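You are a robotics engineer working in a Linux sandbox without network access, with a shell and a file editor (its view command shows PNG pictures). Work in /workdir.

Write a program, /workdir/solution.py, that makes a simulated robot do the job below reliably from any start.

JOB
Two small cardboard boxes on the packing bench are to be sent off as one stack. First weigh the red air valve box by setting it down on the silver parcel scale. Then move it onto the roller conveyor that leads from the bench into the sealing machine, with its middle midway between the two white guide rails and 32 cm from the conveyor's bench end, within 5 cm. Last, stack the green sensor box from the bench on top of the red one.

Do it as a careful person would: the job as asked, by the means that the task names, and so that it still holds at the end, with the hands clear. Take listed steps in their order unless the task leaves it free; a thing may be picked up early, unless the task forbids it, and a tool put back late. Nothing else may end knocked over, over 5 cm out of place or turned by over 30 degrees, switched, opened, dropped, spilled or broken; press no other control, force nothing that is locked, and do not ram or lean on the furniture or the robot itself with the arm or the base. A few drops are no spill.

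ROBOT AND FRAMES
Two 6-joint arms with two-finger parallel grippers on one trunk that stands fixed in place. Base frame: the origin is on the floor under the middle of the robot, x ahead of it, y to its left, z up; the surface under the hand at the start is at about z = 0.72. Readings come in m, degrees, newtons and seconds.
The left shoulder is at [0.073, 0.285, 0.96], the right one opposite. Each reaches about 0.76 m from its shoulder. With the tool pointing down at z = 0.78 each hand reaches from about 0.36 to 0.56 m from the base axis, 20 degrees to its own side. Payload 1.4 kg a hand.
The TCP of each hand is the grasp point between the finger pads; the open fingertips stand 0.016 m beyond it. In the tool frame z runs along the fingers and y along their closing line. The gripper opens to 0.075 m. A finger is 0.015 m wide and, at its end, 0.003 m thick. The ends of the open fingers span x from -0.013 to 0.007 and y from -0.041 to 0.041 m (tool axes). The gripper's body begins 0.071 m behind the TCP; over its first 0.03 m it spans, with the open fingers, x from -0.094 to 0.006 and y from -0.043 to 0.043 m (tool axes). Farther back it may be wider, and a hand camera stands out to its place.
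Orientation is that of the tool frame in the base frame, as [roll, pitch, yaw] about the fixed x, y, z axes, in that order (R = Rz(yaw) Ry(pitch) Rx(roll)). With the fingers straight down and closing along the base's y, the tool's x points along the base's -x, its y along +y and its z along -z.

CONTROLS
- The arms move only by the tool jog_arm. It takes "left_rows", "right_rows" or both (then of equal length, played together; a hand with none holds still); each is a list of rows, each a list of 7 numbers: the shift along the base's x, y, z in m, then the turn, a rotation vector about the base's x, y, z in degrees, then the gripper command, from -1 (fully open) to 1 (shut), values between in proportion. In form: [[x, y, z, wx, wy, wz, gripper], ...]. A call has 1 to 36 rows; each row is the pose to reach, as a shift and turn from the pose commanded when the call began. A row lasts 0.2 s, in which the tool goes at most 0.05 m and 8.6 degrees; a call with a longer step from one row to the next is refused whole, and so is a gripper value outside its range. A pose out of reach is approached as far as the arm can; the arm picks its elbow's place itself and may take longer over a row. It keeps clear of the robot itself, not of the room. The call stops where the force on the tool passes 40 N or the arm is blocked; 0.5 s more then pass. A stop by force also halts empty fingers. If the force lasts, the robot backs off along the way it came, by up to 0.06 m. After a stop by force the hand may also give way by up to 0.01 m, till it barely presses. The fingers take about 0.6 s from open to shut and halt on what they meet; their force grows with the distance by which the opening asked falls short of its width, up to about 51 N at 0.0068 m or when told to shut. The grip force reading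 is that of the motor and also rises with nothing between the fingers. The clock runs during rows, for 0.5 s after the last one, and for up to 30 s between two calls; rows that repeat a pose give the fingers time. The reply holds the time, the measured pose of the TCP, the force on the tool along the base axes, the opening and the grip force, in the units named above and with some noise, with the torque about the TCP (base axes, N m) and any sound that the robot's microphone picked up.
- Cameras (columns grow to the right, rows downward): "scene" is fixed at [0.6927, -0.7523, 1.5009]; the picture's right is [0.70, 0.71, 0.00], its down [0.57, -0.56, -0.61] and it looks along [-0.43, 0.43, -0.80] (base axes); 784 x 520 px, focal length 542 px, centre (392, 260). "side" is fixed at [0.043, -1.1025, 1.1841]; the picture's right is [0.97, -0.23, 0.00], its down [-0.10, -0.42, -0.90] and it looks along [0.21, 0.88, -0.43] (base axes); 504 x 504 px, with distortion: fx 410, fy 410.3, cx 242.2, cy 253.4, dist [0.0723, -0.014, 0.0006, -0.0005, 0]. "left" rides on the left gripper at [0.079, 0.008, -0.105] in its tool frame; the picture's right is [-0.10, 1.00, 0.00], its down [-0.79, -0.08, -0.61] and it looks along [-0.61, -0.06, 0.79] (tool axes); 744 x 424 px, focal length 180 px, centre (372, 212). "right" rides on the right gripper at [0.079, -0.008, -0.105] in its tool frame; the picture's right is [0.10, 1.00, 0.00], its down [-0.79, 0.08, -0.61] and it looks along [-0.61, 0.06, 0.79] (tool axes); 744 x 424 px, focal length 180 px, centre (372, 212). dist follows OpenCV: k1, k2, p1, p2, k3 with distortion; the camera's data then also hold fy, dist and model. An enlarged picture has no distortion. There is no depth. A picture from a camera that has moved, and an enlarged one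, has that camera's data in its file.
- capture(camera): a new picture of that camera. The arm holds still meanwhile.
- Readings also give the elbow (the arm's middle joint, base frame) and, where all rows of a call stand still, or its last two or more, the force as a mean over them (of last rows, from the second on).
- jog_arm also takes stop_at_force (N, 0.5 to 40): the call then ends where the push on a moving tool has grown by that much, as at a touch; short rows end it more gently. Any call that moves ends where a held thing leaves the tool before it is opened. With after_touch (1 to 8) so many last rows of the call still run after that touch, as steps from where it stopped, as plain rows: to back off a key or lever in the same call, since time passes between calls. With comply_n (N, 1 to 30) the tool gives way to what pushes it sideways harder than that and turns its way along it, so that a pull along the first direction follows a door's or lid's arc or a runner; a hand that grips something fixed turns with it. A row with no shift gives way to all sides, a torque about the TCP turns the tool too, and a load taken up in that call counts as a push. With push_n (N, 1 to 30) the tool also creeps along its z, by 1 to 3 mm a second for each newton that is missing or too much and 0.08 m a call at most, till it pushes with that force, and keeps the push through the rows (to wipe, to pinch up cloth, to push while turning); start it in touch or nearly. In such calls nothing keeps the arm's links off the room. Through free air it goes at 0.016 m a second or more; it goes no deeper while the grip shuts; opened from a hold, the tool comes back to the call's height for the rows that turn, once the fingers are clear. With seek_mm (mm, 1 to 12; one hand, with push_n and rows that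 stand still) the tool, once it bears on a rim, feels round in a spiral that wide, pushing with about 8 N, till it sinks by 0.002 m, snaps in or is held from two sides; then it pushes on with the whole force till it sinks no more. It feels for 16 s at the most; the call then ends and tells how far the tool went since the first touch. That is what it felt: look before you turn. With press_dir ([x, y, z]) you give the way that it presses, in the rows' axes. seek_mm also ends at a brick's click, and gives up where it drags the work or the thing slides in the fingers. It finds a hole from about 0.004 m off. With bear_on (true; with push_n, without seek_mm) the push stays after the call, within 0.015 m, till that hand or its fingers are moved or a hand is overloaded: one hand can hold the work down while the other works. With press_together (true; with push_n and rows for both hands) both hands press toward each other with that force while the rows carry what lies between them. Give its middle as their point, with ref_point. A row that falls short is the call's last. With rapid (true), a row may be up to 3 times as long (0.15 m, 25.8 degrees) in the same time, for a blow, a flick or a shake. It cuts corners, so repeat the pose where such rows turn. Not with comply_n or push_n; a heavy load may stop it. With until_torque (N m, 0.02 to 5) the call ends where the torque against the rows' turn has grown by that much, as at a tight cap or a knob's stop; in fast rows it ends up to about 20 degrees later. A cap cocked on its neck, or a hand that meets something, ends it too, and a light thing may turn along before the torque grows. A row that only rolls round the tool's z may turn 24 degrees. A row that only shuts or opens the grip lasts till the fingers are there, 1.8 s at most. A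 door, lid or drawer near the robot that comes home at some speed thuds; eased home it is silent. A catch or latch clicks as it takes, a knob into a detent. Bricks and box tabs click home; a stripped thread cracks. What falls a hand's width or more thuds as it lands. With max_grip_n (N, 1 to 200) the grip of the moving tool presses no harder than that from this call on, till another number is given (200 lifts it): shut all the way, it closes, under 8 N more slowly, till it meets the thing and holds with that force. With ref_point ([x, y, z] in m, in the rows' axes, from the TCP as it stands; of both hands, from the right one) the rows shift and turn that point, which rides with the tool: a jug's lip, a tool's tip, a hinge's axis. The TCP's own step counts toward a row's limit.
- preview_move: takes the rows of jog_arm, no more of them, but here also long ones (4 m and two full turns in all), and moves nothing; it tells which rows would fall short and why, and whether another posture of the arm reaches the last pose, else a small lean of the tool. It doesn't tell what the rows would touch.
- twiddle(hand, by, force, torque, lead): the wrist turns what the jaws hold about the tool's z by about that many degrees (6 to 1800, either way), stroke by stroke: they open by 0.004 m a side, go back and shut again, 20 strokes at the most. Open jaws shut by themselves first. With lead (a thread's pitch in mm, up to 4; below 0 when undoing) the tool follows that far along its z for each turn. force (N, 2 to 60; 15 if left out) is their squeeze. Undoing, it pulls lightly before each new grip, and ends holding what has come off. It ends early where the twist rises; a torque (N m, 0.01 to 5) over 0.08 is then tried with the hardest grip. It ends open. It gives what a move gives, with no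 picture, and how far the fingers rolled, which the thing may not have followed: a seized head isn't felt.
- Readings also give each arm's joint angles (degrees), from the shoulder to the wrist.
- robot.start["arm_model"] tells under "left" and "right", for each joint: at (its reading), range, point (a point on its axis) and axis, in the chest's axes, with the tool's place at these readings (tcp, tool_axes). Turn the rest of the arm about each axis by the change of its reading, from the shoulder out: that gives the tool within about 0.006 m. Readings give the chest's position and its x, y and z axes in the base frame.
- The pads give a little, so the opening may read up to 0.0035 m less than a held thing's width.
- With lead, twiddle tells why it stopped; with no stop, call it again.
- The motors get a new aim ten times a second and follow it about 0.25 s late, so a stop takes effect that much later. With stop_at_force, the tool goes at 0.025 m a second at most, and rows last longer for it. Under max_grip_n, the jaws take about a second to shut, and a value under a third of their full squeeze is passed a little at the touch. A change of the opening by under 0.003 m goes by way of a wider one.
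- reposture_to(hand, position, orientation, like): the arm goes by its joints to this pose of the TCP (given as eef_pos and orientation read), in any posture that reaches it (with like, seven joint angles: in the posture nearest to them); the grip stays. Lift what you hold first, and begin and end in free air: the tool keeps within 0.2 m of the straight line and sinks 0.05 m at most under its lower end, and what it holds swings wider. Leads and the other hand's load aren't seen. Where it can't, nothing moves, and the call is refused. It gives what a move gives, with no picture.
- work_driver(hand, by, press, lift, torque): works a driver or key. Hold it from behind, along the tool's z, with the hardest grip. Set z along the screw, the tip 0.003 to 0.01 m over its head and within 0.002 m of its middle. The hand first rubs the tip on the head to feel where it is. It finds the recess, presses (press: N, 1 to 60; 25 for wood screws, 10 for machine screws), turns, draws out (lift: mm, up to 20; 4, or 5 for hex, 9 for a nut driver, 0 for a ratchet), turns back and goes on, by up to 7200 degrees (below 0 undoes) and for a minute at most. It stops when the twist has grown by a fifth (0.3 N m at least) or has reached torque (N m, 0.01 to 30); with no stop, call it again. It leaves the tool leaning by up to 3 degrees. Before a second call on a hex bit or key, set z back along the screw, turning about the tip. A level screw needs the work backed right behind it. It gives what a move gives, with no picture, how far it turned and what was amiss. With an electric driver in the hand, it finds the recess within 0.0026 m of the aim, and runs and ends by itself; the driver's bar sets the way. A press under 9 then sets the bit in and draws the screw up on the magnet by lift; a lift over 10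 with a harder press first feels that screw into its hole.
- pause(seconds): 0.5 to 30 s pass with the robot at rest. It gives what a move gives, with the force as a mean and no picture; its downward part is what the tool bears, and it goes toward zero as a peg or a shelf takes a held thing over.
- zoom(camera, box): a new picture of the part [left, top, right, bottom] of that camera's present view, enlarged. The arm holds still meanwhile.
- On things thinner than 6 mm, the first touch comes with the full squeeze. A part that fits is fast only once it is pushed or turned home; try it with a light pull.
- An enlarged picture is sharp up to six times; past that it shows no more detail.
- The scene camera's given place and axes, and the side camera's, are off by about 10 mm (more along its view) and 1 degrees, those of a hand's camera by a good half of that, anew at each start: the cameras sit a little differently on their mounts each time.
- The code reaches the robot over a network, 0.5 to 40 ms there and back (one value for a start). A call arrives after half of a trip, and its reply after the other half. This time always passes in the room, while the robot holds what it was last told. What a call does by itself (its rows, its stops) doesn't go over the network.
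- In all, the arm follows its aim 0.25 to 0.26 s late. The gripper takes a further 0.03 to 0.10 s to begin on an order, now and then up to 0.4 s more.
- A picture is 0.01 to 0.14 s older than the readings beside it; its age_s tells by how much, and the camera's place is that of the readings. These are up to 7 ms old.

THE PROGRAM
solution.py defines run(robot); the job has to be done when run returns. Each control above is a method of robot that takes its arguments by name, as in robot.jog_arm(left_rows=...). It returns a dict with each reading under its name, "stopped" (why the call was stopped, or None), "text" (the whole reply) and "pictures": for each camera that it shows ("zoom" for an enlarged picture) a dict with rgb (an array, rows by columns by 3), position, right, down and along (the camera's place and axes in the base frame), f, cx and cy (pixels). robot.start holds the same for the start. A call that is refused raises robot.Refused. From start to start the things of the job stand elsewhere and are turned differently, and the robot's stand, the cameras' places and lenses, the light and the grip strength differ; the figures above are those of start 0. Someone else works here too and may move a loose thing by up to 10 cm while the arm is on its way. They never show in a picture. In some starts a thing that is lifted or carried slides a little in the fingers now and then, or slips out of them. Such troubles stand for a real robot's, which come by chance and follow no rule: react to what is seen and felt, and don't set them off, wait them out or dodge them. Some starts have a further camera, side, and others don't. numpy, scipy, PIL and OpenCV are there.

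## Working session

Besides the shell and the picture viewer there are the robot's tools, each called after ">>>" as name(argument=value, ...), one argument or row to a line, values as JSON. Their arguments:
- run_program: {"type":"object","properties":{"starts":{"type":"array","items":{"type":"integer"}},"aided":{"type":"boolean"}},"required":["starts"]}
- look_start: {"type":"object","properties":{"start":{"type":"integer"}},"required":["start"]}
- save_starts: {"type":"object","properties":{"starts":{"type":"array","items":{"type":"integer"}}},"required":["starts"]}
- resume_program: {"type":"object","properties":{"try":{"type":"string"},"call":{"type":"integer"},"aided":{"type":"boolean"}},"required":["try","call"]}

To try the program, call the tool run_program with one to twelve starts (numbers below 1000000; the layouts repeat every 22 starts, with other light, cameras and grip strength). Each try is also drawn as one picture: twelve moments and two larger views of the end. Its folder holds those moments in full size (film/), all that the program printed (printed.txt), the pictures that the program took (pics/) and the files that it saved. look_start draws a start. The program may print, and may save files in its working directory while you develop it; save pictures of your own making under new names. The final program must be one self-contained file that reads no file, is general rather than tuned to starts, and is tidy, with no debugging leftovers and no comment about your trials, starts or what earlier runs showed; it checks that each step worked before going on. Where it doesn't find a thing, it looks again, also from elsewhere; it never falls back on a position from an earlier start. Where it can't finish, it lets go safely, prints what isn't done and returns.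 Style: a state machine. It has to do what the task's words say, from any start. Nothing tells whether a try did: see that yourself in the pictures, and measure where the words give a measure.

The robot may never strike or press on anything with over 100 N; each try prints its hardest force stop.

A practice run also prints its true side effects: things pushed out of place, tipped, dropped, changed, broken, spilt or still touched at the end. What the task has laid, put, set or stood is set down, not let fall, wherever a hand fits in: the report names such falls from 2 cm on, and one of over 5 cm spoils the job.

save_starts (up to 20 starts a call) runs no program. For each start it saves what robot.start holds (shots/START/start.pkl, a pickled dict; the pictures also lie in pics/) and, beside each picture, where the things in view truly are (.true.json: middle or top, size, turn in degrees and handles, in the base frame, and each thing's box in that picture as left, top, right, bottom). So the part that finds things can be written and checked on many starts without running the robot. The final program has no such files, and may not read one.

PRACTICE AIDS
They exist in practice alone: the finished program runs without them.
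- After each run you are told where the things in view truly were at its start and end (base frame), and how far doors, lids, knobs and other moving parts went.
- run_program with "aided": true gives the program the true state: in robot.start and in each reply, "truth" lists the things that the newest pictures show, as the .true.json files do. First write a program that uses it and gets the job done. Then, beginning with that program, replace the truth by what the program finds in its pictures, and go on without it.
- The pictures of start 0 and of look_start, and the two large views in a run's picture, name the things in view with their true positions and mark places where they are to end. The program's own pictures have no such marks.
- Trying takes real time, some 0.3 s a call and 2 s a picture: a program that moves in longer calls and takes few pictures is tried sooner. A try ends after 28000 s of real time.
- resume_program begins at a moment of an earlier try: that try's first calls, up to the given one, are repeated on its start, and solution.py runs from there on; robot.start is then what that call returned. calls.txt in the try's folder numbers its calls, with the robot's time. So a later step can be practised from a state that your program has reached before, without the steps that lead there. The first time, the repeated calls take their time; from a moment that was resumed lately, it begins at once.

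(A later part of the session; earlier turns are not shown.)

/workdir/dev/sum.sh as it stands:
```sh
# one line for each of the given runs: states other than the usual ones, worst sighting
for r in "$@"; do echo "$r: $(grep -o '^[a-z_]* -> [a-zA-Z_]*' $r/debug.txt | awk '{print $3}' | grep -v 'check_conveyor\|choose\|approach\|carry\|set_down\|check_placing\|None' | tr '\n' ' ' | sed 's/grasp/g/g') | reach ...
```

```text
truly, at the end (base frame, m): parts pack middle [0.13, -0.536, 0.745], turned 0.0 degrees; parcel scale pan top [0.562, -0.444, 0.74], turned 90.0 degrees; infeed conveyor top [0.125, -0.537, 0.72], turned 90.0 degrees; parts pack middle [0.129, -0.535, 0.79], turned -180.0 degrees; third infeed roller middle [0.285, -0.568, 0.698], turned to 0.0 degrees (shut 0.0, open 360.0); pen pot middle [0.53, 0.59, 0.771], turned 90.0 degrees; fourth infeed roller middle [0.224, -0.568, 0.698], turned to 0.0 degrees (shut 0.0, open 360.0); second infeed roller middle [0.347, -0.568, 0.698], turned to 0.0 degrees (shut 0.0, open 360.0); fifth infeed roller middle [0.162, -0.568, 0.698], turned to -0.0 degrees (shut 0.0, open 360.0); first infeed roller middle [0.408, -0.568, 0.698], turned to 0.0 degrees (shut 0.0, open 360.0); measuring jug middle [0.55, 0.18, 0.794], turned 70.0 degrees; parcel scale middle [0.58, -0.444, 0.731], turned 90.0 degrees; sixth infeed roller middle [0.101, -0.568, 0.698], turned to -0.0 degrees (shut 0.0, open 360.0)
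truly, parts that move: third infeed roller turns from 0 (shut) to 360 (open) degrees: 0 at the start, 0 to 0 on the way, 0 at the end; second infeed roller turns from 0 (shut) to 360 (open) degrees: 0 at the start, 0 to 0 on the way, 0 at the end; fourth infeed roller turns from 0 (shut) to 360 (open) degrees: 0 at the start, 0 to 0 on the way, 0 at the end; first infeed roller turns from 0 (shut) to 360 (open) degrees: 0 at the start, 0 to 0 on the way, 0 at the end; fifth infeed roller turns from 0 (shut) to 360 (open) degrees: 0 at the start, 0 to 0 on the way, -0 at the end; sixth infeed roller turns from 0 (shut) to 360 (open) degrees: 0 at the start, 0 to 0 on the way, -0 at the end; parcel scale tare button slides from 0 (shut) to 2 (open) mm: -0 at the start, -0 to -0 on the way, -0 at the end; seventh infeed roller turns from 0 (shut) to 360 (open) degrees: 0 at the start, 0 to 0 on the way, 0 at the end
grasp: stopped in row 1 (right hand): the force on the tool passed its limit at 41 N (the readings are from after the stop); the commanded pose is now the measured one
The red box is weighed.
Done: the red box is weighed and lies on the conveyor, with the green box on top.

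start 1045: the program ran to its end; ended at 108 s after 78 calls; force stops 0; side effects: none; picture: runs/022_start1045/film.png
truly, at the start (base frame, m): parts pack middle [0.381, -0.22, 0.747], turned 98.0 degrees; parcel scale pan top [0.426, -0.5, 0.74], turned 90.0 degrees; infeed conveyor top [0.025, -0.536, 0.72], turned 90.0 degrees; parts pack middle [0.542, -0.262, 0.742], turned 35.0 degrees; measuring jug middle [0.45, 0.18, 0.794], turned 70.0 degrees; parcel scale middle [0.444, -0.5, 0.731], turned 90.0 degrees; parcel scale tare button middle [0.53, -0.445, 0.741], slid to -0.0 (shut 0.0, open 0.002); second infeed roller middle [0.247, -0.568, 0.698], turned to 0.0 degrees (shut 0.0, open 360.0); first infeed roller middle [0.308, -0.568, 0.698], turned to 0.0 degrees (shut 0.0, open 360.0); third infeed roller middle [0.185, -0.568, 0.698], turned to 0.0 degrees (shut 0.0, open 360.0); fourth infeed roller middle [0.124, -0.568, 0.698], turned to 0.0 degrees (shut 0.0, open 360.0)
truly, at the end (base frame, m): parts pack middle [0.033, -0.537, 0.745], turned 0.0 degrees; parcel scale pan top [0.426, -0.5, 0.74], turned 90.0 degrees; infeed conveyor top [0.025, -0.536, 0.72], turned 90.0 degrees; parts pack middle [0.032, -0.536, 0.79], turned 0.0 degrees; pen pot middle [0.43, 0.59, 0.771], turned 90.0 degrees; measuring jug middle [0.45, 0.18, 0.794], turned 70.0 degrees; parcel scale middle [0.444, -0.5, 0.731], turned 90.0 degrees; spray bottle trigger middle [0.595, 0.558, 0.947], turned to -0.0 degrees (shut 0.0, open 20.0); parcel scale tare button middle [0.53, -0.445, 0.741], slid to -0.0 (shut 0.0, open 0.002); second infeed roller middle [0.247, -0.568, 0.698], turned to 0.0 degrees (shut 0.0, open 360.0); first infeed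 roller middle [0.308, -0.568, 0.698], turned to 0.0 degrees (shut 0.0, open 360.0); third infeed roller middle [0.185, -0.568, 0.698], turned to 0.0 degrees (shut 0.0, open 360.0); fourth infeed roller middle [0.124, -0.568, 0.698], turned to 0.0 degrees (shut 0.0, open 360.0)
truly, parts that move: parcel scale tare button slides from 0 (shut) to 2 (open) mm: -0 at the start, -0 to -0 on the way, -0 at the end; second infeed roller turns from 0 (shut) to 360 (open) degrees: 0 at the start, 0 to 0 on the way, 0 at the end; first infeed roller turns from 0 (shut) to 360 (open) degrees: 0 at the start, 0 to 0 on the way, 0 at the end; third infeed roller turns from 0 (shut) to 360 (open) degrees: 0 at the start, 0 to 0 on the way, 0 at the end; fourth infeed roller turns from 0 (shut) to 360 (open) degrees: 0 at the start, 0 to 0 on the way, 0 at the end; spray bottle trigger turns from 0 (shut) to 20 (open) degrees: -0 at the start, -0 to -0 on the way, -0 at the end; fifth infeed roller turns from 0 (shut) to 360 (open) degrees: 0 at the start, 0 to 0 on the way, 0 at the end; sixth infeed roller turns from 0 (shut) to 360 (open) degrees: 0 at the start, 0 to 0 on the way, 0 at the end
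The red box is weighed.
Done: the red box is weighed and lies on the conveyor, with the green box on top.

start 1046: the program ran to its end; ended at 155 s after 110 calls; force stops 0; side effects: none; picture: runs/022_start1046/film.png
truly, at the start (base frame, m): parts pack middle [0.485, -0.245, 0.747], turned 114.0 degrees; parcel scale pan top [0.562, -0.482, 0.74], turned 90.0 degrees; infeed conveyor top [0.125, -0.586, 0.72], turned 90.0 degrees; parts pack middle [0.683, -0.16, 0.742], turned -72.0 degrees; measuring jug middle [0.55, 0.13, 0.794], turned 70.0 degrees; third infeed roller middle [0.285, -0.618, 0.698], turned to 0.0 degrees (shut 0.0, open 360.0); fourth infeed roller middle [0.224, -0.618, 0.698], turned to 0.0 degrees (shut 0.0, open 360.0); second infeed roller middle [0.347, -0.618, 0.698], turned to 0.0 degrees (shut 0.0, open 360.0); fifth infeed roller middle [0.162, -0.618, 0.698], turned to 0.0 degrees (shut 0.0, open 360.0); parcel scale middle [0.58, -0.482, 0.731], turned 90.0 degrees; first infeed roller middle [0.408, -0.618, 0.698], turned to 0.0 degrees (shut 0.0, open 360.0); sixth infeed roller middle [0.101, -0.618, 0.698], turned to 0.0 degrees (shut 0.0, open 360.0)
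truly, at the end (base frame, m): parts pack middle [0.13, -0.584, 0.745], turned -179.0 degrees; parcel scale pan top [0.562, -0.482, 0.74], turned 90.0 degrees; infeed conveyor top [0.125, -0.586, 0.72], turned 90.0 degrees; parts pack middle [0.132, -0.582, 0.79], turned -178.0 degrees; pen pot middle [0.53, 0.54, 0.771], turned 90.0 degrees; third infeed roller middle [0.285, -0.618, 0.698], turned to 0.0 degrees (shut 0.0, open 360.0); parcel scale middle [0.58, -0.482, 0.731], turned 90.0 degrees; fourth infeed roller middle [0.224, -0.618, 0.698], turned to 0.0 degrees (shut 0.0, open 360.0); second infeed roller middle [0.347, -0.618, 0.698], turned to 0.0 degrees (shut 0.0, open 360.0)
truly, parts that move: third infeed roller turns from 0 (shut) to 360 (open) degrees: 0 at the start, 0 to 0 on the way, 0 at the end; fourth infeed roller turns from 0 (shut) to 360 (open) degrees: 0 at the start, 0 to 0 on the way, 0 at the end; second infeed roller turns from 0 (shut) to 360 (open) degrees: 0 at the start, 0 to 0 on the way, 0 at the end; fifth infeed roller turns from 0 (shut) to 360 (open) degrees: 0 at the start, 0 to 0 on the way, -0 at the end; first infeed roller turns from 0 (shut) to 360 (open) degrees: 0 at the start, 0 to 0 on the way, 0 at the end; sixth infeed roller turns from 0 (shut) to 360 (open) degrees: 0 at the start, 0 to 0 on the way, 0 at the end; seventh infeed roller turns from 0 (shut) to 360 (open) degrees: 0 at the start, 0 to 0 on the way, 0 at the end; eighth infeed roller turns from 0 (shut) to 360 (open) degrees: 0 at the start, 0 to 0 on the way, 0 at the end
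The red box is weighed.
Done: the red box is weighed and lies on the conveyor, with the green box on top.

start 1047: the program ran to its end; ended at 193 s after 149 calls; force stops 0; side effects: none; picture: runs/022_start1047/film.png
truly, at the start (base frame, m): parts pack middle [0.448, 0.175, 0.747], turned -29.0 degrees; parcel scale pan top [0.684, 0.048, 0.74], turned 135.0 degrees; infeed conveyor top [0.362, -0.326, 0.72], turned 135.0 degrees; parts pack middle [0.564, 0.247, 0.742], turned -133.0 degrees; third infeed roller middle [0.497, -0.235, 0.698], turned to 0.0 degrees (shut 0.0, open 360.0); fourth infeed roller middle [0.454, -0.279, 0.698], turned to 0.0 degrees (shut 0.0, open 360.0); second infeed roller middle [0.541, -0.192, 0.698], turned to 0.0 degrees (shut 0.0, open 360.0); fifth infeed roller middle [0.41, -0.322, 0.698], turned to 0.0 degrees (shut 0.0, open 360.0); first infeed roller middle [0.584, -0.148, 0.698], turned to 0.0 degrees (shut 0.0, open 360.0); measuring jug middle [0.192, 0.521, 0.794], turned 148.0 degrees; sixth infeed roller middle [0.367, -0.366, 0.698], turned to 0.0 degrees (shut 0.0, open 360.0); seventh infeed roller middle [0.323, -0.409, 0.698], turned to 0.0 degrees (shut 0.0, open 360.0); parcel scale tare button middle [0.719, 0.161, 0.741], slid to -0.0 (shut 0.0, open 0.002); parcel scale middle [0.697, 0.061, 0.731], turned 135.0 degrees; plain side flap of box a-twelve middle [0.626, 0.52, 1.025], turned to -5.0 degrees (shut 90.0, open -10.0); eighth infeed roller middle [0.28, -0.453, 0.698], turned to 0.0 degrees (shut 0.0, open 360.0)
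truly, at the end (base frame, m): parts pack middle [0.374, -0.321, 0.745], turned 46.0 degrees; parcel scale pan top [0.684, 0.048, 0.74], turned 135.0 degrees; infeed conveyor top [0.362, -0.326, 0.72], turned 135.0 degrees; parts pack middle [0.378, -0.324, 0.79], turned -134.0 degrees; measuring jug middle [0.192, 0.521, 0.794], turned 148.0 degrees; sixth infeed roller middle [0.367, -0.366, 0.698], turned to -0.0 degrees (shut 0.0, open 360.0); seventh infeed roller middle [0.323, -0.409, 0.698], turned to 0.0 degrees (shut 0.0, open 360.0); fifth infeed roller middle [0.41, -0.322, 0.698], turned to -0.0 degrees (shut 0.0, open 360.0); eighth infeed roller middle [0.28, -0.453, 0.698], turned to 0.0 degrees (shut 0.0, open 360.0); fourth infeed roller middle [0.454, -0.279, 0.698], turned to 0.0 degrees (shut 0.0, open 360.0); ninth infeed roller middle [0.236, -0.496, 0.698], turned to 0.0 degrees (shut 0.0, open 360.0); third infeed roller middle [0.497, -0.235, 0.698], turned to 0.0 degrees (shut 0.0, open 360.0); tenth infeed roller middle [0.193, -0.54, 0.698], turned to 0.0 degrees (shut 0.0, open 360.0); plain side flap of box a-twelve middle [0.626, 0.52, 1.025], turned to -5.0 degrees (shut 90.0, open -10.0); second infeed roller middle [0.541, -0.192, 0.698], turned to 0.0 degrees (shut 0.0, open 360.0); eleventh infeed roller middle [0.15, -0.583, 0.698], turned to 0.0 degrees (shut 0.0, open 360.0)
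truly, parts that move: third infeed roller turns from 0 (shut) to 360 (open) degrees: 0 at the start, 0 to 0 on the way, 0 at the end; fourth infeed roller turns from 0 (shut) to 360 (open) degrees: 0 at the start, 0 to 0 on the way, 0 at the end; second infeed roller turns from 0 (shut) to 360 (open) degrees: 0 at the start, 0 to 0 on the way, 0 at the end; fifth infeed roller turns from 0 (shut) to 360 (open) degrees: 0 at the start, 0 to 0 on the way, -0 at the end; first infeed roller turns from 0 (shut) to 360 (open) degrees: 0 at the start, 0 to 0 on the way, 0 at the end; sixth infeed roller turns from 0 (shut) to 360 (open) degrees: 0 at the start, 0 to 0 on the way, -0 at the end; seventh infeed roller turns from 0 (shut) to 360 (open) degrees: 0 at the start, 0 to 0 on the way, 0 at the end; parcel scale tare button slides from 0 (shut) to 2 (open) mm: -0 at the start, -0 to -0 on the way, -0 at the end
The red box is weighed.
Done: the red box is weighed and lies on the conveyor, with the green box on top.

start 1048: the program ran to its end; ended at 133 s after 102 calls; force stops 0; side effects: none; picture: runs/022_start1048/film.png
truly, at the start (base frame, m): parts pack middle [0.414, -0.224, 0.747], turned 89.0 degrees; parcel scale pan top [0.512, -0.512, 0.74], turned 90.0 degrees; infeed conveyor top [0.075, -0.586, 0.72], turned 90.0 degrees; parts pack middle [0.638, -0.186, 0.742], turned -86.0 degrees; measuring jug middle [0.5, 0.13, 0.794], turned 70.0 degrees; third infeed roller middle [0.235, -0.618, 0.698], turned to 0.0 degrees (shut 0.0, open 360.0); second infeed roller middle [0.297, -0.618, 0.698], turned to 0.0 degrees (shut 0.0, open 360.0); parcel scale middle [0.53, -0.512, 0.731], turned 90.0 degrees; fourth infeed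 roller middle [0.174, -0.618, 0.698], turned to 0.0 degrees (shut 0.0, open 360.0); first infeed roller middle [0.358, -0.618, 0.698], turned to 0.0 degrees (shut 0.0, open 360.0); fifth infeed roller middle [0.112, -0.618, 0.698], turned to 0.0 degrees (shut 0.0, open 360.0)
truly, at the end (base frame, m): parts pack middle [0.079, -0.59, 0.745], turned -1.0 degrees; parcel scale pan top [0.512, -0.512, 0.74], turned 90.0 degrees; infeed conveyor top [0.075, -0.586, 0.72], turned 90.0 degrees; parts pack middle [0.079, -0.593, 0.79], turned -1.0 degrees; pen pot middle [0.48, 0.54, 0.771], turned 90.0 degrees; spray bottle trigger middle [0.646, 0.507, 0.947], turned to -0.0 degrees (shut 0.0, open 20.0); parcel scale middle [0.53, -0.512, 0.731], turned 90.0 degrees; measuring jug middle [0.5, 0.13, 0.794], turned 70.0 degrees; second infeed roller middle [0.297, -0.618, 0.698], turned to 0.0 degrees (shut 0.0, open 360.0); third infeed roller middle [0.235, -0.618, 0.698], turned to 0.0 degrees (shut 0.0, open 360.0); first infeed roller middle [0.358, -0.618, 0.698], turned to 0.0 degrees (shut 0.0, open 360.0); fourth infeed roller middle [0.174, -0.618, 0.698], turned to 0.0 degrees (shut 0.0, open 360.0)
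truly, parts that move: third infeed roller turns from 0 (shut) to 360 (open) degrees: 0 at the start, 0 to 0 on the way, 0 at the end; second infeed roller turns from 0 (shut) to 360 (open) degrees: 0 at the start, 0 to 0 on the way, 0 at the end; fourth infeed roller turns from 0 (shut) to 360 (open) degrees: 0 at the start, 0 to 0 on the way, 0 at the end; first infeed roller turns from 0 (shut) to 360 (open) degrees: 0 at the start, 0 to 0 on the way, 0 at the end; fifth infeed roller turns from 0 (shut) to 360 (open) degrees: 0 at the start, 0 to 0 on the way, 0 at the end; spray bottle trigger turns from 0 (shut) to 20 (open) degrees: -0 at the start, -0 to -0 on the way, -0 at the end; sixth infeed roller turns from 0 (shut) to 360 (open) degrees: 0 at the start, 0 to 0 on the way, 0 at the end; seventh infeed roller turns from 0 (shut) to 360 (open) degrees: 0 at the start, 0 to 0 on the way, 0 at the end
The red box is weighed.
Done: the red box is weighed and lies on the conveyor, with the green box on top.

start 1049: the program ran to its end; ended at 141 s after 113 calls; force stops 0; side effects: none; picture: runs/022_start1049/film.png
truly, at the start (base frame, m): parts pack middle [0.433, -0.248, 0.747], turned -50.0 degrees; parcel scale pan top [0.512, -0.559, 0.74], turned 90.0 degrees; infeed conveyor top [0.075, -0.536, 0.72], turned 90.0 degrees; parts pack middle [0.655, -0.315, 0.742], turned 79.0 degrees; second infeed roller middle [0.297, -0.568, 0.698], turned to 0.0 degrees (shut 0.0, open 360.0); first infeed roller middle [0.358, -0.568, 0.698], turned to 0.0 degrees (shut 0.0, open 360.0); third infeed roller middle [0.235, -0.568, 0.698], turned to 0.0 degrees (shut 0.0, open 360.0); measuring jug middle [0.5, 0.18, 0.794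], turned 70.0 degrees; fourth infeed roller middle [0.174, -0.568, 0.698], turned to 0.0 degrees (shut 0.0, open 360.0); parcel scale middle [0.53, -0.559, 0.731], turned 90.0 degrees; fifth infeed roller middle [0.112, -0.568, 0.698], turned to 0.0 degrees (shut 0.0, open 360.0); parcel scale tare button middle [0.616, -0.504, 0.741], slid to -0.0 (shut 0.0, open 0.002); sixth infeed roller middle [0.051, -0.568, 0.698], turned to 0.0 degrees (shut 0.0, open 360.0); seventh infeed roller middle [-0.011, -0.568, 0.698], turned to 0.0 degrees (shut 0.0, open 360.0)
truly, at the end (base frame, m): parts pack middle [0.081, -0.535, 0.745], turned 180.0 degrees; parcel scale pan top [0.512, -0.559, 0.74], turned 90.0 degrees; infeed conveyor top [0.075, -0.536, 0.72], turned 90.0 degrees; parts pack middle [0.08, -0.538, 0.79], turned 178.0 degrees; pen pot middle [0.48, 0.59, 0.771], turned 90.0 degrees; measuring jug middle [0.5, 0.18, 0.794], turned 70.0 degrees; second infeed roller middle [0.297, -0.568, 0.698], turned to 0.0 degrees (shut 0.0, open 360.0); third infeed roller middle [0.235, -0.568, 0.698], turned to 0.0 degrees (shut 0.0, open 360.0); first infeed roller middle [0.358, -0.568, 0.698], turned to 0.0 degrees (shut 0.0, open 360.0); fourth infeed roller middle [0.174, -0.568, 0.698], turned to 0.0 degrees (shut 0.0, open 360.0); spray bottle trigger middle [0.645, 0.558, 0.947], turned to -0.0 degrees (shut 0.0, open 20.0); fifth infeed roller middle [0.112, -0.568, 0.698], turned to -0.0 degrees (shut 0.0, open 360.0); parcel scale middle [0.53, -0.559, 0.731], turned 90.0 degrees
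truly, parts that move: second infeed roller turns from 0 (shut) to 360 (open) degrees: 0 at the start, 0 to 0 on the way, 0 at the end; first infeed roller turns from 0 (shut) to 360 (open) degrees: 0 at the start, 0 to 0 on the way, 0 at the end; third infeed roller turns from 0 (shut) to 360 (open) degrees: 0 at the start, 0 to 0 on the way, 0 at the end; fourth infeed roller turns from 0 (shut) to 360 (open) degrees: 0 at the start, 0 to 0 on the way, 0 at the end; fifth infeed roller turns from 0 (shut) to 360 (open) degrees: 0 at the start, 0 to 0 on the way, -0 at the end; parcel scale tare button slides from 0 (shut) to 2 (open) mm: -0 at the start, -0 to -0 on the way, -0 at the end; sixth infeed roller turns from 0 (shut) to 360 (open) degrees: 0 at the start, 0 to 0 on the way, -0 at the end; seventh infeed roller turns from 0 (shut) to 360 (open) degrees: 0 at the start, 0 to 0 on the way, 0 at the end
The red box is weighed.
Done: the red box is weighed and lies on the conveyor, with the green box on top.
```

```bash
cd /workdir; sh dev/sum.sh runs/022_*; echo; head -60 runs/022_start1043/debug.txt | cut -c1-200
```

```text
runs/022_start1036: g g draw_nearer g finish  | reach: 0 | confirm: 0.51 0.63 0.98 
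runs/022_start1037: g g g g look_again search g g finish  | reach: 0 | confirm: 0.98 0.71 0.98 
runs/022_start1038: g g g g finish  | reach: 0 | confirm: 0.89 0.36 0.99 
runs/022_start1039: g g g finish  | reach: 0 | confirm: 0.9 0.62 0.98 
runs/022_start1041: g g g finish  | reach: 0 | confirm: 0.98 0.33 0.99 
runs/022_start1042: g g g g finish  | reach: 2 | confirm: 0.55 0.38 0.93 
runs/022_start1043: g g g draw_nearer g finish  | reach: 0 | confirm: 1.0 0.55 0.99 
runs/022_start1045: g g g finish  | reach: 0 | confirm: 0.99 0.36 0.99 
runs/022_start1046: g g g draw_nearer g finish  | reach: 0 | confirm: 0.39 0.52 0.99 
runs/022_start1047: g g g g g g finish  | reach: 0 | confirm: 0.46 0.44 0.97 
runs/022_start1048: g g draw_nearer g finish  | reach: 0 | confirm: 0.99 0.61 0.97 
runs/022_start1049: g g g g g finish  | reach: 0 | confirm: 0.94 0.41 0.99 

   find red box scene 0.9
   find green box scene 0.73
   find scale scene 0.74
   find conveyor scene 0.8
search -> check_conveyor red b [ 504.7 -276.2  747. ] y75 l0 green [ 658.6 -165.4  742. ] y-99 l0 scale [ 544.7 -452.5  740. ] y0 l0 conve [ 108.4 -547.2  720. ] y0 l0 
    #3 jog l 14 p [251.  411.2 987.2] F [3.9 1.5 2. ] o 75.0 0.0  
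    #4 jog r 7 p [ 218.4 -478.3  960.7] F [-2.6  4.1 -3.5] o 75.0 0.0  
    #5 look 0 r fq0.97
check_conveyor -> choose red b [ 521.1 -264.6  747. ] y75 l0 green [ 675.  -153.8  742. ] y-99 l0 scale [ 561.1 -440.9  740. ] y0 l0 conve [ 124.8 -535.7  720. ] y0 l0 
choose -> approach 
    #6 jog r 19 p [ 519.1 -284.6  850.6] F [ 0.3 -0.1  3.4] o 75.0 0.0  
    #7 look 1 r fq0.97
   sight True red b [ 518.4 -258.9  747. ] y75 l0 q [88.3 99.7] tilt [ 0.3 -0.1  0. ] sag -1.6
approach -> grasp hold [-0.   0.   1.1] [ -0.   0. -20.]
    #8 jog r 5 p [ 516.6 -272.2  788.2] F [3.1 0.  0.4] o 75.0 0.0  
    #9 jog r 1 p [ 512.5 -268.9  781.5] F [-3.2 -0.4 -0.4] o 75.0 0.0  
    #10 jog r 1 p [ 514.5 -266.4  788.1] F [ 0.4 -0.1 -1.7] o 75.0 0.0  
    #11 jog r 1 p [ 516.2 -266.7  791.6] F [-0.4  0.  -1.8] o 75.0 0.0  
    #12 look 2 r fq0.97
   sight True red b [ 518.9 -258.5  747. ] y75 l0 q [94. 94.] tilt [ 0.4 -0.2  0. ] sag -0.1
    #13 jog r 8 p [ 524.6 -264.1  787.7] F [-0.7 -3.2 13.1] o 75.0 0.1  
    #14 jog r 1 p [ 525.  -263.6  785.4] F [-5.3 -5.  26.4] o 75.0 0.1  
    #15 jog r 1 p [ 518.1 -263.3  786.4] F [-1.8  0.7  3. ] o 75.0 0.0 stopped in row 1 (right hand): the force on the tool passed its limit at 41 N (the readings are from after the stop); the command
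    #17 jog r 3 p [ 524.  -263.6  786.6] F [-1.9  0.5  2.1] o 75.0 0.1  ['stops so far:1, the hardest at 41 N']
    #18 jog r 7 p [ 516.2 -280.8  865.1] F [ 3.7  0.6 -2.5] o 75.0 0.2  ['stops so far:1, the hardest at 41 N']
    #19 jog r 1 p [ 519.4 -283.1  880.7] F [-1.6 -0.3 -2.5] o 75.0 0.0  ['stops so far:1, the hardest at 41 N']
recover -> choose 
choose -> approach 
    #20 jog r 2 p [ 515.4 -279.4  852.2] F [ 4.3 -0.2  1.1] o 75.0 0.0  ['stops so far:1, the hardest at 41 N']
    #21 look 3 r fq0.97
   sight True red b [ 518.6 -258.3  747. ] y75 l0 q [99.8 99.8] tilt [ 0.3 -0.1  0. ] sag -0.9
approach -> grasp hold [ 0.  -0.   1.1] [ -0.  -0. -20.]
    #22 jog r 5 p [ 517.8 -267.7  798.8] F [-3.8 -0.3  1.8] o 75.0 0.0  ['stops so far:1, the hardest at 41 N']
    #23 jog r 1 p [ 514.  -267.2  789.9] F [ 1.7 -0.7  0.5] o 75.0 0.1  ['stops so far:1, the hardest at 41 N']
    #24 jog r 1 p [ 516.7 -266.6  790.7] F [-6.  -0.8  1. ] o 75.0 0.0  ['stops so far:1, the hardest at 41 N']
    #25 look 4 r fq0.97
   sight True red b [ 518.2 -258.1  747. ] y75 l0 q [93.4 93.4] tilt [ 0.5 -0.1  0. ] sag -0.5
    #26 jog r 8 p [ 521.5 -257.8  750.7] F [ 0.6 -0.2  2.1] o 75.0 0.1  ['stops so far:1, the hardest at 41 N']
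    #27 jog r 1 p [ 517.5 -257.6  746.9] F [-0.9 -0.6  1.5] o 75.0 0.0  ['stops so far:1, the hardest at 41 N']
    #28 look 5 r fq0.97
   sight True red b [ 518.3 -257.5  747. ] y75 l0 q [95.6 95.6] tilt [0.5 0.  0. ] sag -0.2
    #29 jog r 3 p [ 518.2 -257.9  747. ] F [-5.8 -0.1  2.7] o 59.8 26.8  ['stops so far:1, the hardest at 41 N']
    #30 jog r 3 p [ 504.5 -259.   766.9] F [ 7.8 -0.8 -5.7] o 59.8 26.6  ['stops so far:1, the hardest at 41 N']
    #31 jog r 1 p [ 519.5 -257.4  788.5] F [-4.2 -1.2 -4.3] o 59.8 26.2  ['stops so far:1, the hardest at 41 N']
    #32 look 6 r fq0.97
   held [1.2 0.  0.3] [-0.  20.  -0.2] q [95.9 95.9]
grasp -> carry 
   target [ 561.1 -440.9  765. ] 45 scale
    #33 jog r 7 p [ 456.1 -332.2  812.2] F [ 7.3 -1.  -3.2] o 59.8 26.1  ['stops so far:1, the hardest at 41 N']
    #34 look 7 r fq0.97
   held [ 1.2 -0.1  0.2] [ 0.2 20.  -0.2] q [95.9 95.9]
   sight True scale [ 564.7 -444.8  740. ] y0 l0 q [81.1 81.1] tilt [0.3 0.1 0. ] sag -0.2
carry -> set_down 
   target [ 564.7 -444.8  765. ] 0 scale
    #35 jog r 9 p [ 566.2 -442.8  811.9] F [-6.4  2.3 -1.7] o 59.8 26.0  ['stops so far:1, the hardest at 41 N']
    #36 look 8 r fq0.97
   held [1.2 0.  0.1] [-0.1 20.  -0.3] q [99.4 99.4]
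   confirm True 1.0 scale [ 564.4 -446.6  740. ] y0 l0
   target [ 564.4 -446.6  765. ] 0 scale
    #37 jog r 3 p [ 566.7 -449.4  781.2] F [ 3.9 -0.7 -1.4] o 59.8 26.4  ['stops so far:1, the hardest at 41 N']
```

```bash
cd /workdir; grep -v "jog\| look " runs/022_start1042/debug.txt | cut -c1-220; cat src/e_conveyor.py
```

```text
   find red box scene 0.99
   find green box scene 0.44
   find scale scene 0.99
   find conveyor scene 0.45
   find green box side 0.75
   find conveyor side 0.58
search -> check_conveyor red b [ 449.  -375.8  747. ] y25 l0 green [ 588.4 -248.1  742. ] y16 l0 scale [ 517.8 -536.1  740. ] y0 l0 conve [  63.8 -548.1  720. ] y1 l0 
check_conveyor -> choose red b [ 452. -384.  747.] y25 l0 green [ 591.4 -256.4  742. ] y16 l0 scale [ 520.7 -544.4  740. ] y0 l0 conve [  66.8 -556.4  720. ] y1 l0 
choose -> approach 
   sight True red b [ 447.2 -381.8  747. ] y24 l0 q [82.9 96.3] tilt [1.4 3.2 0. ] sag 1.2
approach -> grasp hold [ 0. -0. -0.] [0. 0. 0.]
   sight True red b [ 445.3 -381.   747. ] y24 l0 q [96.6 96.6] tilt [-0.2  3.2  0. ] sag -0.5
   sight True red b [ 443.6 -382.1  747. ] y24 l0 q [98.1 98.1] tilt [-0.2  3.8  0. ] sag -0.9
   held [ 2.4  0.7 -0.1] [-0.2 -0.6  0.3] q [98.5 98.5]
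grasp -> carry 
   target [ 520.7 -544.4  765. ] 75 scale
   held [ 2.4  0.7 -0.2] [-0.4 -0.6  0.4] q [97.5 97.5]
   sight True scale [ 529.7 -551.   740. ] y2 l0 q [54.  73.2] tilt [2.3 1.8 0. ] sag -0.9
carry -> set_down 
   target [ 529.7 -551.   765. ] -135 scale
   held [ 2.2  0.6 -0.1] [-0.2 -0.9  0.4] q [91.2 91.2]
   confirm True 0.55 scale [ 527.7 -557.7  740. ] y2 l0
   target [ 527.7 -557.7  765. ] -135 scale
set_down -> check_placing 
   sight True red b [ 525.9 -557.7  765. ] y-135 l0 q [90.9 90.9] tilt [1.5 4.1 0. ] sag 6.6
check_placing -> choose 
choose -> approach 
   sight True red b [ 526.4 -556.7  765. ] y-135 l0 q [100. 100.] tilt [1.4 3.9 0. ] sag 7.3
approach -> grasp hold [-0.  -0.   1.7] [-0.  0. 10.]
   sight True red b [ 523.8 -555.1  765. ] y-135 l0 q [96.8 96.8] tilt [1.4 4.6 0. ] sag 4.6
   sight True red b [ 522.9 -555.3  765. ] y-135 l0 q [95.1 95.1] tilt [0.9 6.2 0. ] sag 3.7
   held [ 0.9 -0.5  2.1] [-1.3 -9.8 -0.4] q [95.6 95.6]
grasp -> carry 
   target [  73.1 -556.3  745. ] -179 conveyor
carry -> set_down 
   target [  73.1 -556.3  745. ] -179 conveyor
   held [ 1.  -0.3  1.2] [-2.  -9.8 -0.6] q [89.5 89.5]
   confirm True 0.38 conve [  66.8 -556.4  720. ] y1 l0
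   target [  73.1 -556.3  745. ] -179 conveyor
set_down -> check_placing 
   sight True red b [  70.8 -556.1  745. ] y-179 l0 q [98.8 98.8] tilt [1.4 9.4 0. ] sag 4.9
check_placing -> choose 
choose -> approach 
   sight True green [ 598.5 -238.6  742. ] y14 l0 q [70.9 70.9] tilt [4.8 7.8 0. ] sag 4.4
approach -> grasp hold [0.  0.  5.8] [ -0.   0. -10.]
   sight True green [ 593.5 -290.7  742. ] y19 l0 q [ 0.4 78.8] tilt [8.5 7.3 0. ] sag -10.0
   sight True green [ 588.3 -281.7  742. ] y19 l0 q [93.  94.5] tilt [7.7 8.  0. ] sag -1.4
grasp -> choose 
choose -> approach 
   sight True green [ 578.4 -291.   742. ] y19 l0 q [96.8 96.8] tilt [5.1 6.3 0. ] sag -5.1
approach -> grasp hold [-0.  -0.   5.8] [ -0.   0. -10.]
   sight True green [ 591.1 -294.9  742. ] y19 l0 q [93.6 93.6] tilt [2.3 7.2 0. ] sag 1.6
   sight True green [ 593.6 -297.6  742. ] y19 l0 q [91.3 91.3] tilt [2.2 6.6 0. ] sag 3.6
   held [1.6 0.  3. ] [-0.5 10.5 -0.2] q [87.1 87.1]
grasp -> carry 
   target [  70.8 -556.1  790. ] 1 red box
   held [ 1.8 -0.1  2.9] [-0.3 10.4 -0.1] q [77.7 77.7]
   sight True red b [  84.2 -560.1  745. ] y-180 l0 q [99.7 99.7] tilt [1.4 7.1 0. ] sag 13.1
carry -> set_down 
   target [  84.2 -560.1  790. ] 0 red box
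   held [1.6 0.  2.3] [-0.2  9.8 -0.3] q [80.4 80.4]
   confirm True 0.93 red b [  85.5 -559.6  745. ] y-179 l0
   target [  85.5 -559.6  790. ] 1 red box
set_down -> check_placing 
   sight True green [  81.3 -555.5  790. ] y0 l0 q [88.7 88.7] tilt [-0.9  9.4  0. ] sag 6.1
check_placing -> choose 
choose -> finish 
   sight True green [  80.9 -554.3  790. ] y0 l0 q [87.8 87.8] tilt [-1.1 10.3  0. ] sag 6.2
   sight True red b [  84.5 -556.9  745. ] y-179 l0 q [95.6 95.6] tilt [1.  8.3 0. ] sag 9.5
finish -> None red b [  84.5 -556.9  745. ] y-179 l0 green [  80.9 -554.3  790. ] y0 l0 scale [ 527.7 -557.7  740. ] y2 l0 conve [  66.8 -556.4  720. ] y1 l0 
# ------------------------------------------------------------------------------------ conveyor

# The conveyor's frame lies in the roller tops at the bench end, midway between the guide rails,
# with x toward the bench.
ROLLER_Z = 0.72
ROLLER_PITCH, ROLLER_RADIUS = 0.0615, 0.022
ROLLERS = -0.037 - ROLLER_PITCH * np.arange(9)
BENCH_END = line_points([-0.005, -0.25, 0.002], [-0.005, 0.2, 0.002], -X, 40)
RAIL_X = np.array([-0.55, -0.50, -0.34, -0.025])
RAIL_Y = np.array([0.166, 0.167, 0.198, 0.212])
RAIL_HALF, RAIL_LOW, RAIL_HIGH = 0.004, 0.011, 0.039
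GOAL = np.array([-0.32, 0.0, 0.0])


def roller_outlines(eye, places):
    """Points and normals along the far side of each roller, as seen from a place."""
    lines = []
    for x in places:
        axis = np.array([x, 0, -ROLLER_RADIUS])
        sight = (axis - eye) * [1, 0, 1]
        away = np.copysign(1, sight[0])
        lean = 90 + np.degrees(np.arcsin(min(ROLLER_RADIUS / np.linalg.norm(sight), 1)))
        edge = axis + ROLLER_RADIUS * turn(-away * lean * Y) @ unit(sight)
        lines.append(line_points(edge - 0.15 * Y, edge + 0.15 * Y, away * X, 9))
    return tuple(map(np.concatenate, zip(*lines)))


def rail_outline(eye, side):
    """Points and normals along both outlines of one guide rail, as seen from a place."""
    x = np.linspace(RAIL_X[0] + 0.01, RAIL_X[-1] - 0.01, 44)
    y = side * np.interp(x, RAIL_X, RAIL_Y)
    points = [np.stack([x, y + face * RAIL_HALF,
                        np.where(face * (eye[1] - y) > RAIL_HALF, RAIL_LOW, RAIL_HIGH)], axis=1)
              for face in (-1, 1)]
    return np.concatenate(points), np.repeat([-Y, Y], len(x), axis=0)


def guess_conveyor(view, near, within, bench, cell=0.005):
    """The pose at which a field of evenly spaced stripes ends, toward a place on the bench."""
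    def stripes(frame):
        rgb, seen = view.plan(frame.shifted(-0.01 * Z), within + 0.35, cell)
        light = np.log(rgb.mean(axis=2) + 15)
        return (light - cv2.GaussianBlur(light, (0, 0), 0.025 / cell)) * seen, seen

    detail, _ = stripes(Pose.level(near[0], near[1], ROLLER_Z, 0))
    fx, fy = np.meshgrid(*[np.fft.fftfreq(1024, cell)] * 2)
    spectrum = np.abs(np.fft.fft2(np.tanh(detail / 0.2), fx.shape))
    peak = np.argmax(spectrum * (np.abs(np.hypot(fx, fy) * ROLLER_PITCH - 1) < 0.12))
    template = np.ones((int(0.52 / cell), int(0.7 / cell)), np.float32)
    template[:, int(0.55 / cell):] = -2
    guesses = []
    for flip in (0, 180):
        frame = Pose.level(near[0], near[1], ROLLER_Z, heading([fx.flat[peak], fy.flat[peak]]) + flip)
        detail, seen = stripes(frame)
        wave = detail * np.exp(2j * np.pi * np.arange(len(seen)) * cell / ROLLER_PITCH)
        blur = (0.015 / cell, 0.025 / cell)
        share = np.abs(ndimage.gaussian_filter(wave, blur)) / np.sqrt(
            ndimage.gaussian_filter(detail ** 2, blur) + 0.05 ** 2)
        striped = np.clip((share - 0.35) / 0.15, -0.5, 1) * seen
        match = cv2.matchTemplate(striped.astype(np.float32), template, cv2.TM_CCORR)
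        x, y = (np.array(cv2.minMaxLoc(match)[3]) - len(seen) // 2) * cell + [0.53, 0.31]
        guesses.append(frame @ Pose.level(x, y, 0, 0))
    return max(guesses, key=lambda pose: pose.inverse().apply(bench)[0])


def refine_conveyor(view, guess, roughly=True):
    """Fits the rollers, then finds the rails along them and, for a rough guess, the bench end."""
    def rollers(pose, reach, places=ROLLERS):
        outlines = roller_outlines(pose.inverse().apply(view.camera.p), places)
        return [edges_across(view, pose, *outlines, reach, "drop")]

    def rails(pose, reach):
        eye = pose.inverse().apply(view.camera.p)
        return [edges_across(view, pose, *rail_outline(eye, side), reach, "drop") for side in (-1, 1)]

    def whole(pose, reach):
        bench_end = edges_across(view, pose, *BENCH_END, reach, "drop")
        return rollers(pose, reach) + [bench_end] + rails(pose, reach)

    def support(parts, within=1.6):
        return np.array([np.sum((np.abs(offsets) < within) * weights) / max(len(weights), 20)
                         for _, _, offsets, weights in parts])

    def slid(pose, axis, shifts):
        return [pose.shifted(pose.R @ axis * shift) for shift in shifts]

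    def fit(start, measure, reaches):
        return fit_edges(view, start, measure, reaches, lambda pose: np.append(
            level(pose), (pose.p - start.p) @ start.R[:, 1] / 0.01))

    def ending_at(pose):
        pose = max(slid(pose, Y, np.arange(-0.15, 0.15, 0.004) / (1 if roughly else 5)),
                   key=lambda option: support(rails(option, 3), 2).sum())
        pose, _ = fit(pose, whole, reaches[1:])
        shares = support(whole(pose, 3))
        beyond = support(rollers(pose, 4, ROLLERS[:2] + 2 * ROLLER_PITCH), 3)[0]
        return Sighting(pose, float(shares @ [0.2, 0.25, 0.275, 0.275] - 0.3 * beyond))

    level = resting_prior(guess, *view.doubt)
    per_metre = view.f / np.linalg.norm(guess.apply(GOAL / 2) - view.camera.p)
    reaches = [max(length * per_metre, 2.5) for length in (0.02, 0.014, 0.008, 0.005)]
    fitted, _ = max((fit(start, rollers, reaches) for start in slid(guess, X, (-0.02, 0, 0.02))),
                    key=lambda result: result[1])
    return best_of(map(ending_at, slid(fitted, X, ROLLER_PITCH * np.arange(-2, 3) if roughly else [0])))


def find_conveyor(view, near, within, bench):
    return refine_conveyor(view, guess_conveyor(view, near, within, bench))
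```

```bash
cd /workdir; grep -n "" runs/022_start1042/debug.txt | sed -n '1,12p;68,100p' | cut -c1-200; cat dev/hv.py | head -40; ls dev
```

```text
1:   find red box scene 0.99
2:   find green box scene 0.44
3:   find scale scene 0.99
4:   find conveyor scene 0.45
5:   find green box side 0.75
6:   find conveyor side 0.58
7:search -> check_conveyor red b [ 449.  -375.8  747. ] y25 l0 green [ 588.4 -248.1  742. ] y16 l0 scale [ 517.8 -536.1  740. ] y0 l0 conve [  63.8 -548.1  720. ] y1 l0 
8:    #4 jog l 14 p [251.8 409.1 989.7] F [4.5 2.1 1.9] o 75.0 0.1  
9:    #5 jog r 7 p [ 199.8 -497.5  959.8] F [ 3.  -3.4  1.9] o 75.0 0.2  
10:    #6 look 0 r fq0.97
11:check_conveyor -> choose red b [ 452. -384.  747.] y25 l0 green [ 591.4 -256.4  742. ] y16 l0 scale [ 520.7 -544.4  740. ] y0 l0 conve [  66.8 -556.4  720. ] y1 l0 
12:choose -> approach 
68:   sight True red b [ 523.8 -555.1  765. ] y-135 l0 q [96.8 96.8] tilt [1.4 4.6 0. ] sag 4.6
69:    #43 jog r 8 p [ 527.4 -557.7  781.9] F [-0.7  0.3  2.7] o 75.0 0.1  
70:    #44 jog r 1 p [ 523.4 -554.   768.2] F [ 1.5 -1.2  0.9] o 75.0 0.0  
71:    #45 jog r 1 p [ 523.  -554.1  767.9] F [-3.4  1.8  0.7] o 75.0 0.1  
72:    #46 jog r 1 p [ 522.  -555.6  770.3] F [-7.5  6.4  0.1] o 75.0 0.1  
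73:    #47 look 10 r fq0.97
74:   sight True red b [ 522.9 -555.3  765. ] y-135 l0 q [95.1 95.1] tilt [0.9 6.2 0. ] sag 3.7
75:    #48 jog r 3 p [ 523.7 -555.3  772.1] F [ 4.1 -4.3  1.5] o 59.8 26.4  
76:    #49 jog r 3 p [ 513.2 -548.4  785.6] F [-3.5  3.2 -5.6] o 59.8 26.7  
77:    #50 jog r 1 p [ 526.  -557.5  818. ] F [-6.5  5.3 -4.5] o 59.8 26.6  
78:    #51 look 11 r fq0.97
79:   held [ 0.9 -0.5  2.1] [-1.3 -9.8 -0.4] q [95.6 95.6]
80:grasp -> carry 
81:   target [  73.1 -556.3  745. ] -179 conveyor
82:carry -> set_down 
83:   target [  73.1 -556.3  745. ] -179 conveyor
84:    #52 jog r 19 p [  77.2 -556.1  812.2] F [ 0.1 -0.6  0. ] o 59.8 26.7  
85:    #53 jog r 1 p [  73.2 -551.9  789.9] F [1.4 4.2 0.1] o 59.8 26.0  
86:    #54 look 12 r fq0.97
87:   held [ 1.  -0.3  1.2] [-2.  -9.8 -0.6] q [89.5 89.5]
88:   confirm True 0.38 conve [  66.8 -556.4  720. ] y1 l0
89:   target [  73.1 -556.3  745. ] -179 conveyor
90:    #55 jog r 3 p [  72.1 -557.6  764.6] F [1.  2.5 0.2] o 59.8 26.5  
91:    #56 jog r 5 p [  72.4 -562.   751.4] F [0.3 2.4 7.6] o 59.8 26.3  
92:    #57 jog r 3 p [  71.9 -561.6  750.9] F [-3.1  0.8 12.9] o 59.8 26.1  
93:    #58 jog r 3 p [  73.6 -560.2  744.8] F [-0.7 -0.5  3. ] o 75.0 0.1  
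94:    #59 jog r 7 p [  65.8 -556.7  831.3] F [-0.6  0.6 -3.4] o 75.0 0.1  
95:set_down -> check_placing 
96:    #61 look 13 r fq0.97
97:   sight True red b [  70.8 -556.1  745. ] y-179 l0 q [98.8 98.8] tilt [1.4 9.4 0. ] sag 4.9
98:check_placing -> choose 
99:choose -> approach 
100:    #62 jog r 25 p [ 581.7 -263.2  857.8] F [-13.9  -0.9  -1.8] o 75.0 0.0  
import sys,pickle; sys.path.insert(0,'dev')
from lib import *
np.set_printoptions(precision=3,suppress=True,linewidth=200)
def hview(run,i):
    d=pickle.load(open(f'/workdir/runs/{run}/views.pkl','rb'))[i]; p,R=d['cam']
    v=View(dict(rgb=d['rgb'],f=d.get('f',180),cx=372,cy=212,position=p,right=R[:,0],down=R[:,1],along=R[:,2])); v.doubt=0.01,4
    hide_hand(v,Pose(*d['tool']),d['opening']); v.tool=Pose(*d['tool']); return v
def crop(v,box,pose,F=None,size=300):
    px=v.project(pose.apply(box.corners)); c=px.mean(0); h=max(np.ptp(px,axis=0).max()*0.7,20); k=size/(2*h)
    M=np.array([[k,0,size/2-k*c[0]],[0,k,size/2-k*c[1]]]); im=cv2.warpAffine(v.rgb.clip(0,255).astype(np.uint8)[:,:,::-1].copy(),M,(size,size),flags=cv2.INTER_CUBIC)
    for lab,_,cs in box.facing(v,pose): cv2.polylines(im,[((v.project(pose.apply(cs))@M[:,:2].T+M[:,2])).astype(np.int32)],True,(255,0,255) if lab==2 else (255,255,0),1)
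    if F is None: return im
    return np.hstack([im,cv2.cvtColor(cv2.warpAffine(F.mask.astype(np.uint8)*255,M,(size,size),flags=cv2.INTER_NEAREST),cv2.COLOR_GRAY2BGR)])
after.sh
brief.sh
build.sh
calib.py
common.py
debug.py
ed.py
exp_drag.py
finger.py
finger2.py
hv.py
kin.py
lib.py
mean_left.npy
mean_right.npy
mksab.py
probe.py
s1.png
s2.png
sab.py
sheet.png
sheet.py
sum.sh
t_box.py
t_box2.py
t_box3.py
t_conv.py
t_drag.py
t_far.py
t_fing.py
t_hand.py
t_lean.py
t_p4.py
t_plan.py
t_q.py
t_rail.py
t_right.py
t_scale.py
tab.py
views.png
views.py
x_conv.py
```

```bash
cd /workdir; ls runs/022_start1042 runs/022_start1042/film; ls runs/022_start1042/pics | head -8; cat runs/022_start1042/printed.txt; head -5 runs/022_start1042/calls.txt | cut -c1-200; cat dev/x_conv.py | head -30
```

```text
runs/022_start1042:
calls.txt
debug.txt
film
film.png
pics
printed.txt
solution.py
views.pkl

runs/022_start1042/film:
00_0s.png
01_9s.png
02_22s.png
03_32s.png
04_46s.png
05_58s.png
06_63s.png
07_77s.png
08_93s.png
09_106s.png
10_120s.png
11_128s.png
000_left.json
000_left.png
000_right.json
000_right.png
000_scene.json
000_scene.png
000_side.json
000_side.png
The red box is weighed.
Done: the red box is weighed and lies on the conveyor, with the green box on top.
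1 0.1 s capture
2 2.3 s zoom
3 9.2 s capture
4 13.4 s jog_arm
5 15.4 s jog_arm
import pickle
def tool(p,yaw,pitch=0,roll=0): return Pose(p,turn(Z*yaw)@turn(X*roll)@turn(-Y*pitch)@DOWN)
def run(robot):
    np.set_printoptions(precision=3,suppress=True,linewidth=200)
    T=robot.start['truth']; T=T['things'] if isinstance(T,dict) else T
    c=[t for t in T if t['name']=='infeed conveyor'][0]
    C=Pose.level(c['top'][0],c['top'][1],0,c['yaw']-90)@Pose([0.32,0,0],np.eye(3))
    L,R=Arm(robot,'left'),Arm(robot,'right'); log=[]
    def go(a,P):
        s=a.follow(a.linkage.sweep(a.pose,P)); print(a.hand,'stop',s,(a.pose.p-P.p)*1000,rotvec(a.pose.R@P.R.T),a.reply[a.hand+'_joint angles'],a.reply['clock'])
    def look(a,tag):
        v=a.look(); log.append((tag,v.rgb.clip(0,255).astype(np.uint8),v.camera.p,v.camera.R,v.hidden,a.pose.p,a.pose.R,a.fingers.quality))
    look(L,'l0'); look(R,'r0')
    go(L,tool(L.linkage.base+turn(Z*30)@[0.22,0,0.04],30))
    for x,z,pit in ((-0.2,1.0,0),(-0.2,1.0,-20),(-0.32,0.9,0)):
        p=C.apply([x,0,z]); az=heading(p-R.linkage.base)
        P=R.linkage.within_reach(tool(p,az,pit),0.02); print(R.linkage.solve(P.p,P.R))
        go(R,P); look(R,'c')
    pickle.dump(log,open('log.pkl','wb'))
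    g=C.apply([-0.314,0,0.75])
    for dy in (0,-0.01,-0.02,-0.03):
        P=R.linkage.within_reach(tool(g+C.R@[0,dy,0],C.yaw))
        r=robot.preview_move(right_rows=R.rows([P.shifted(0.13*Z),P])); print(r)
```

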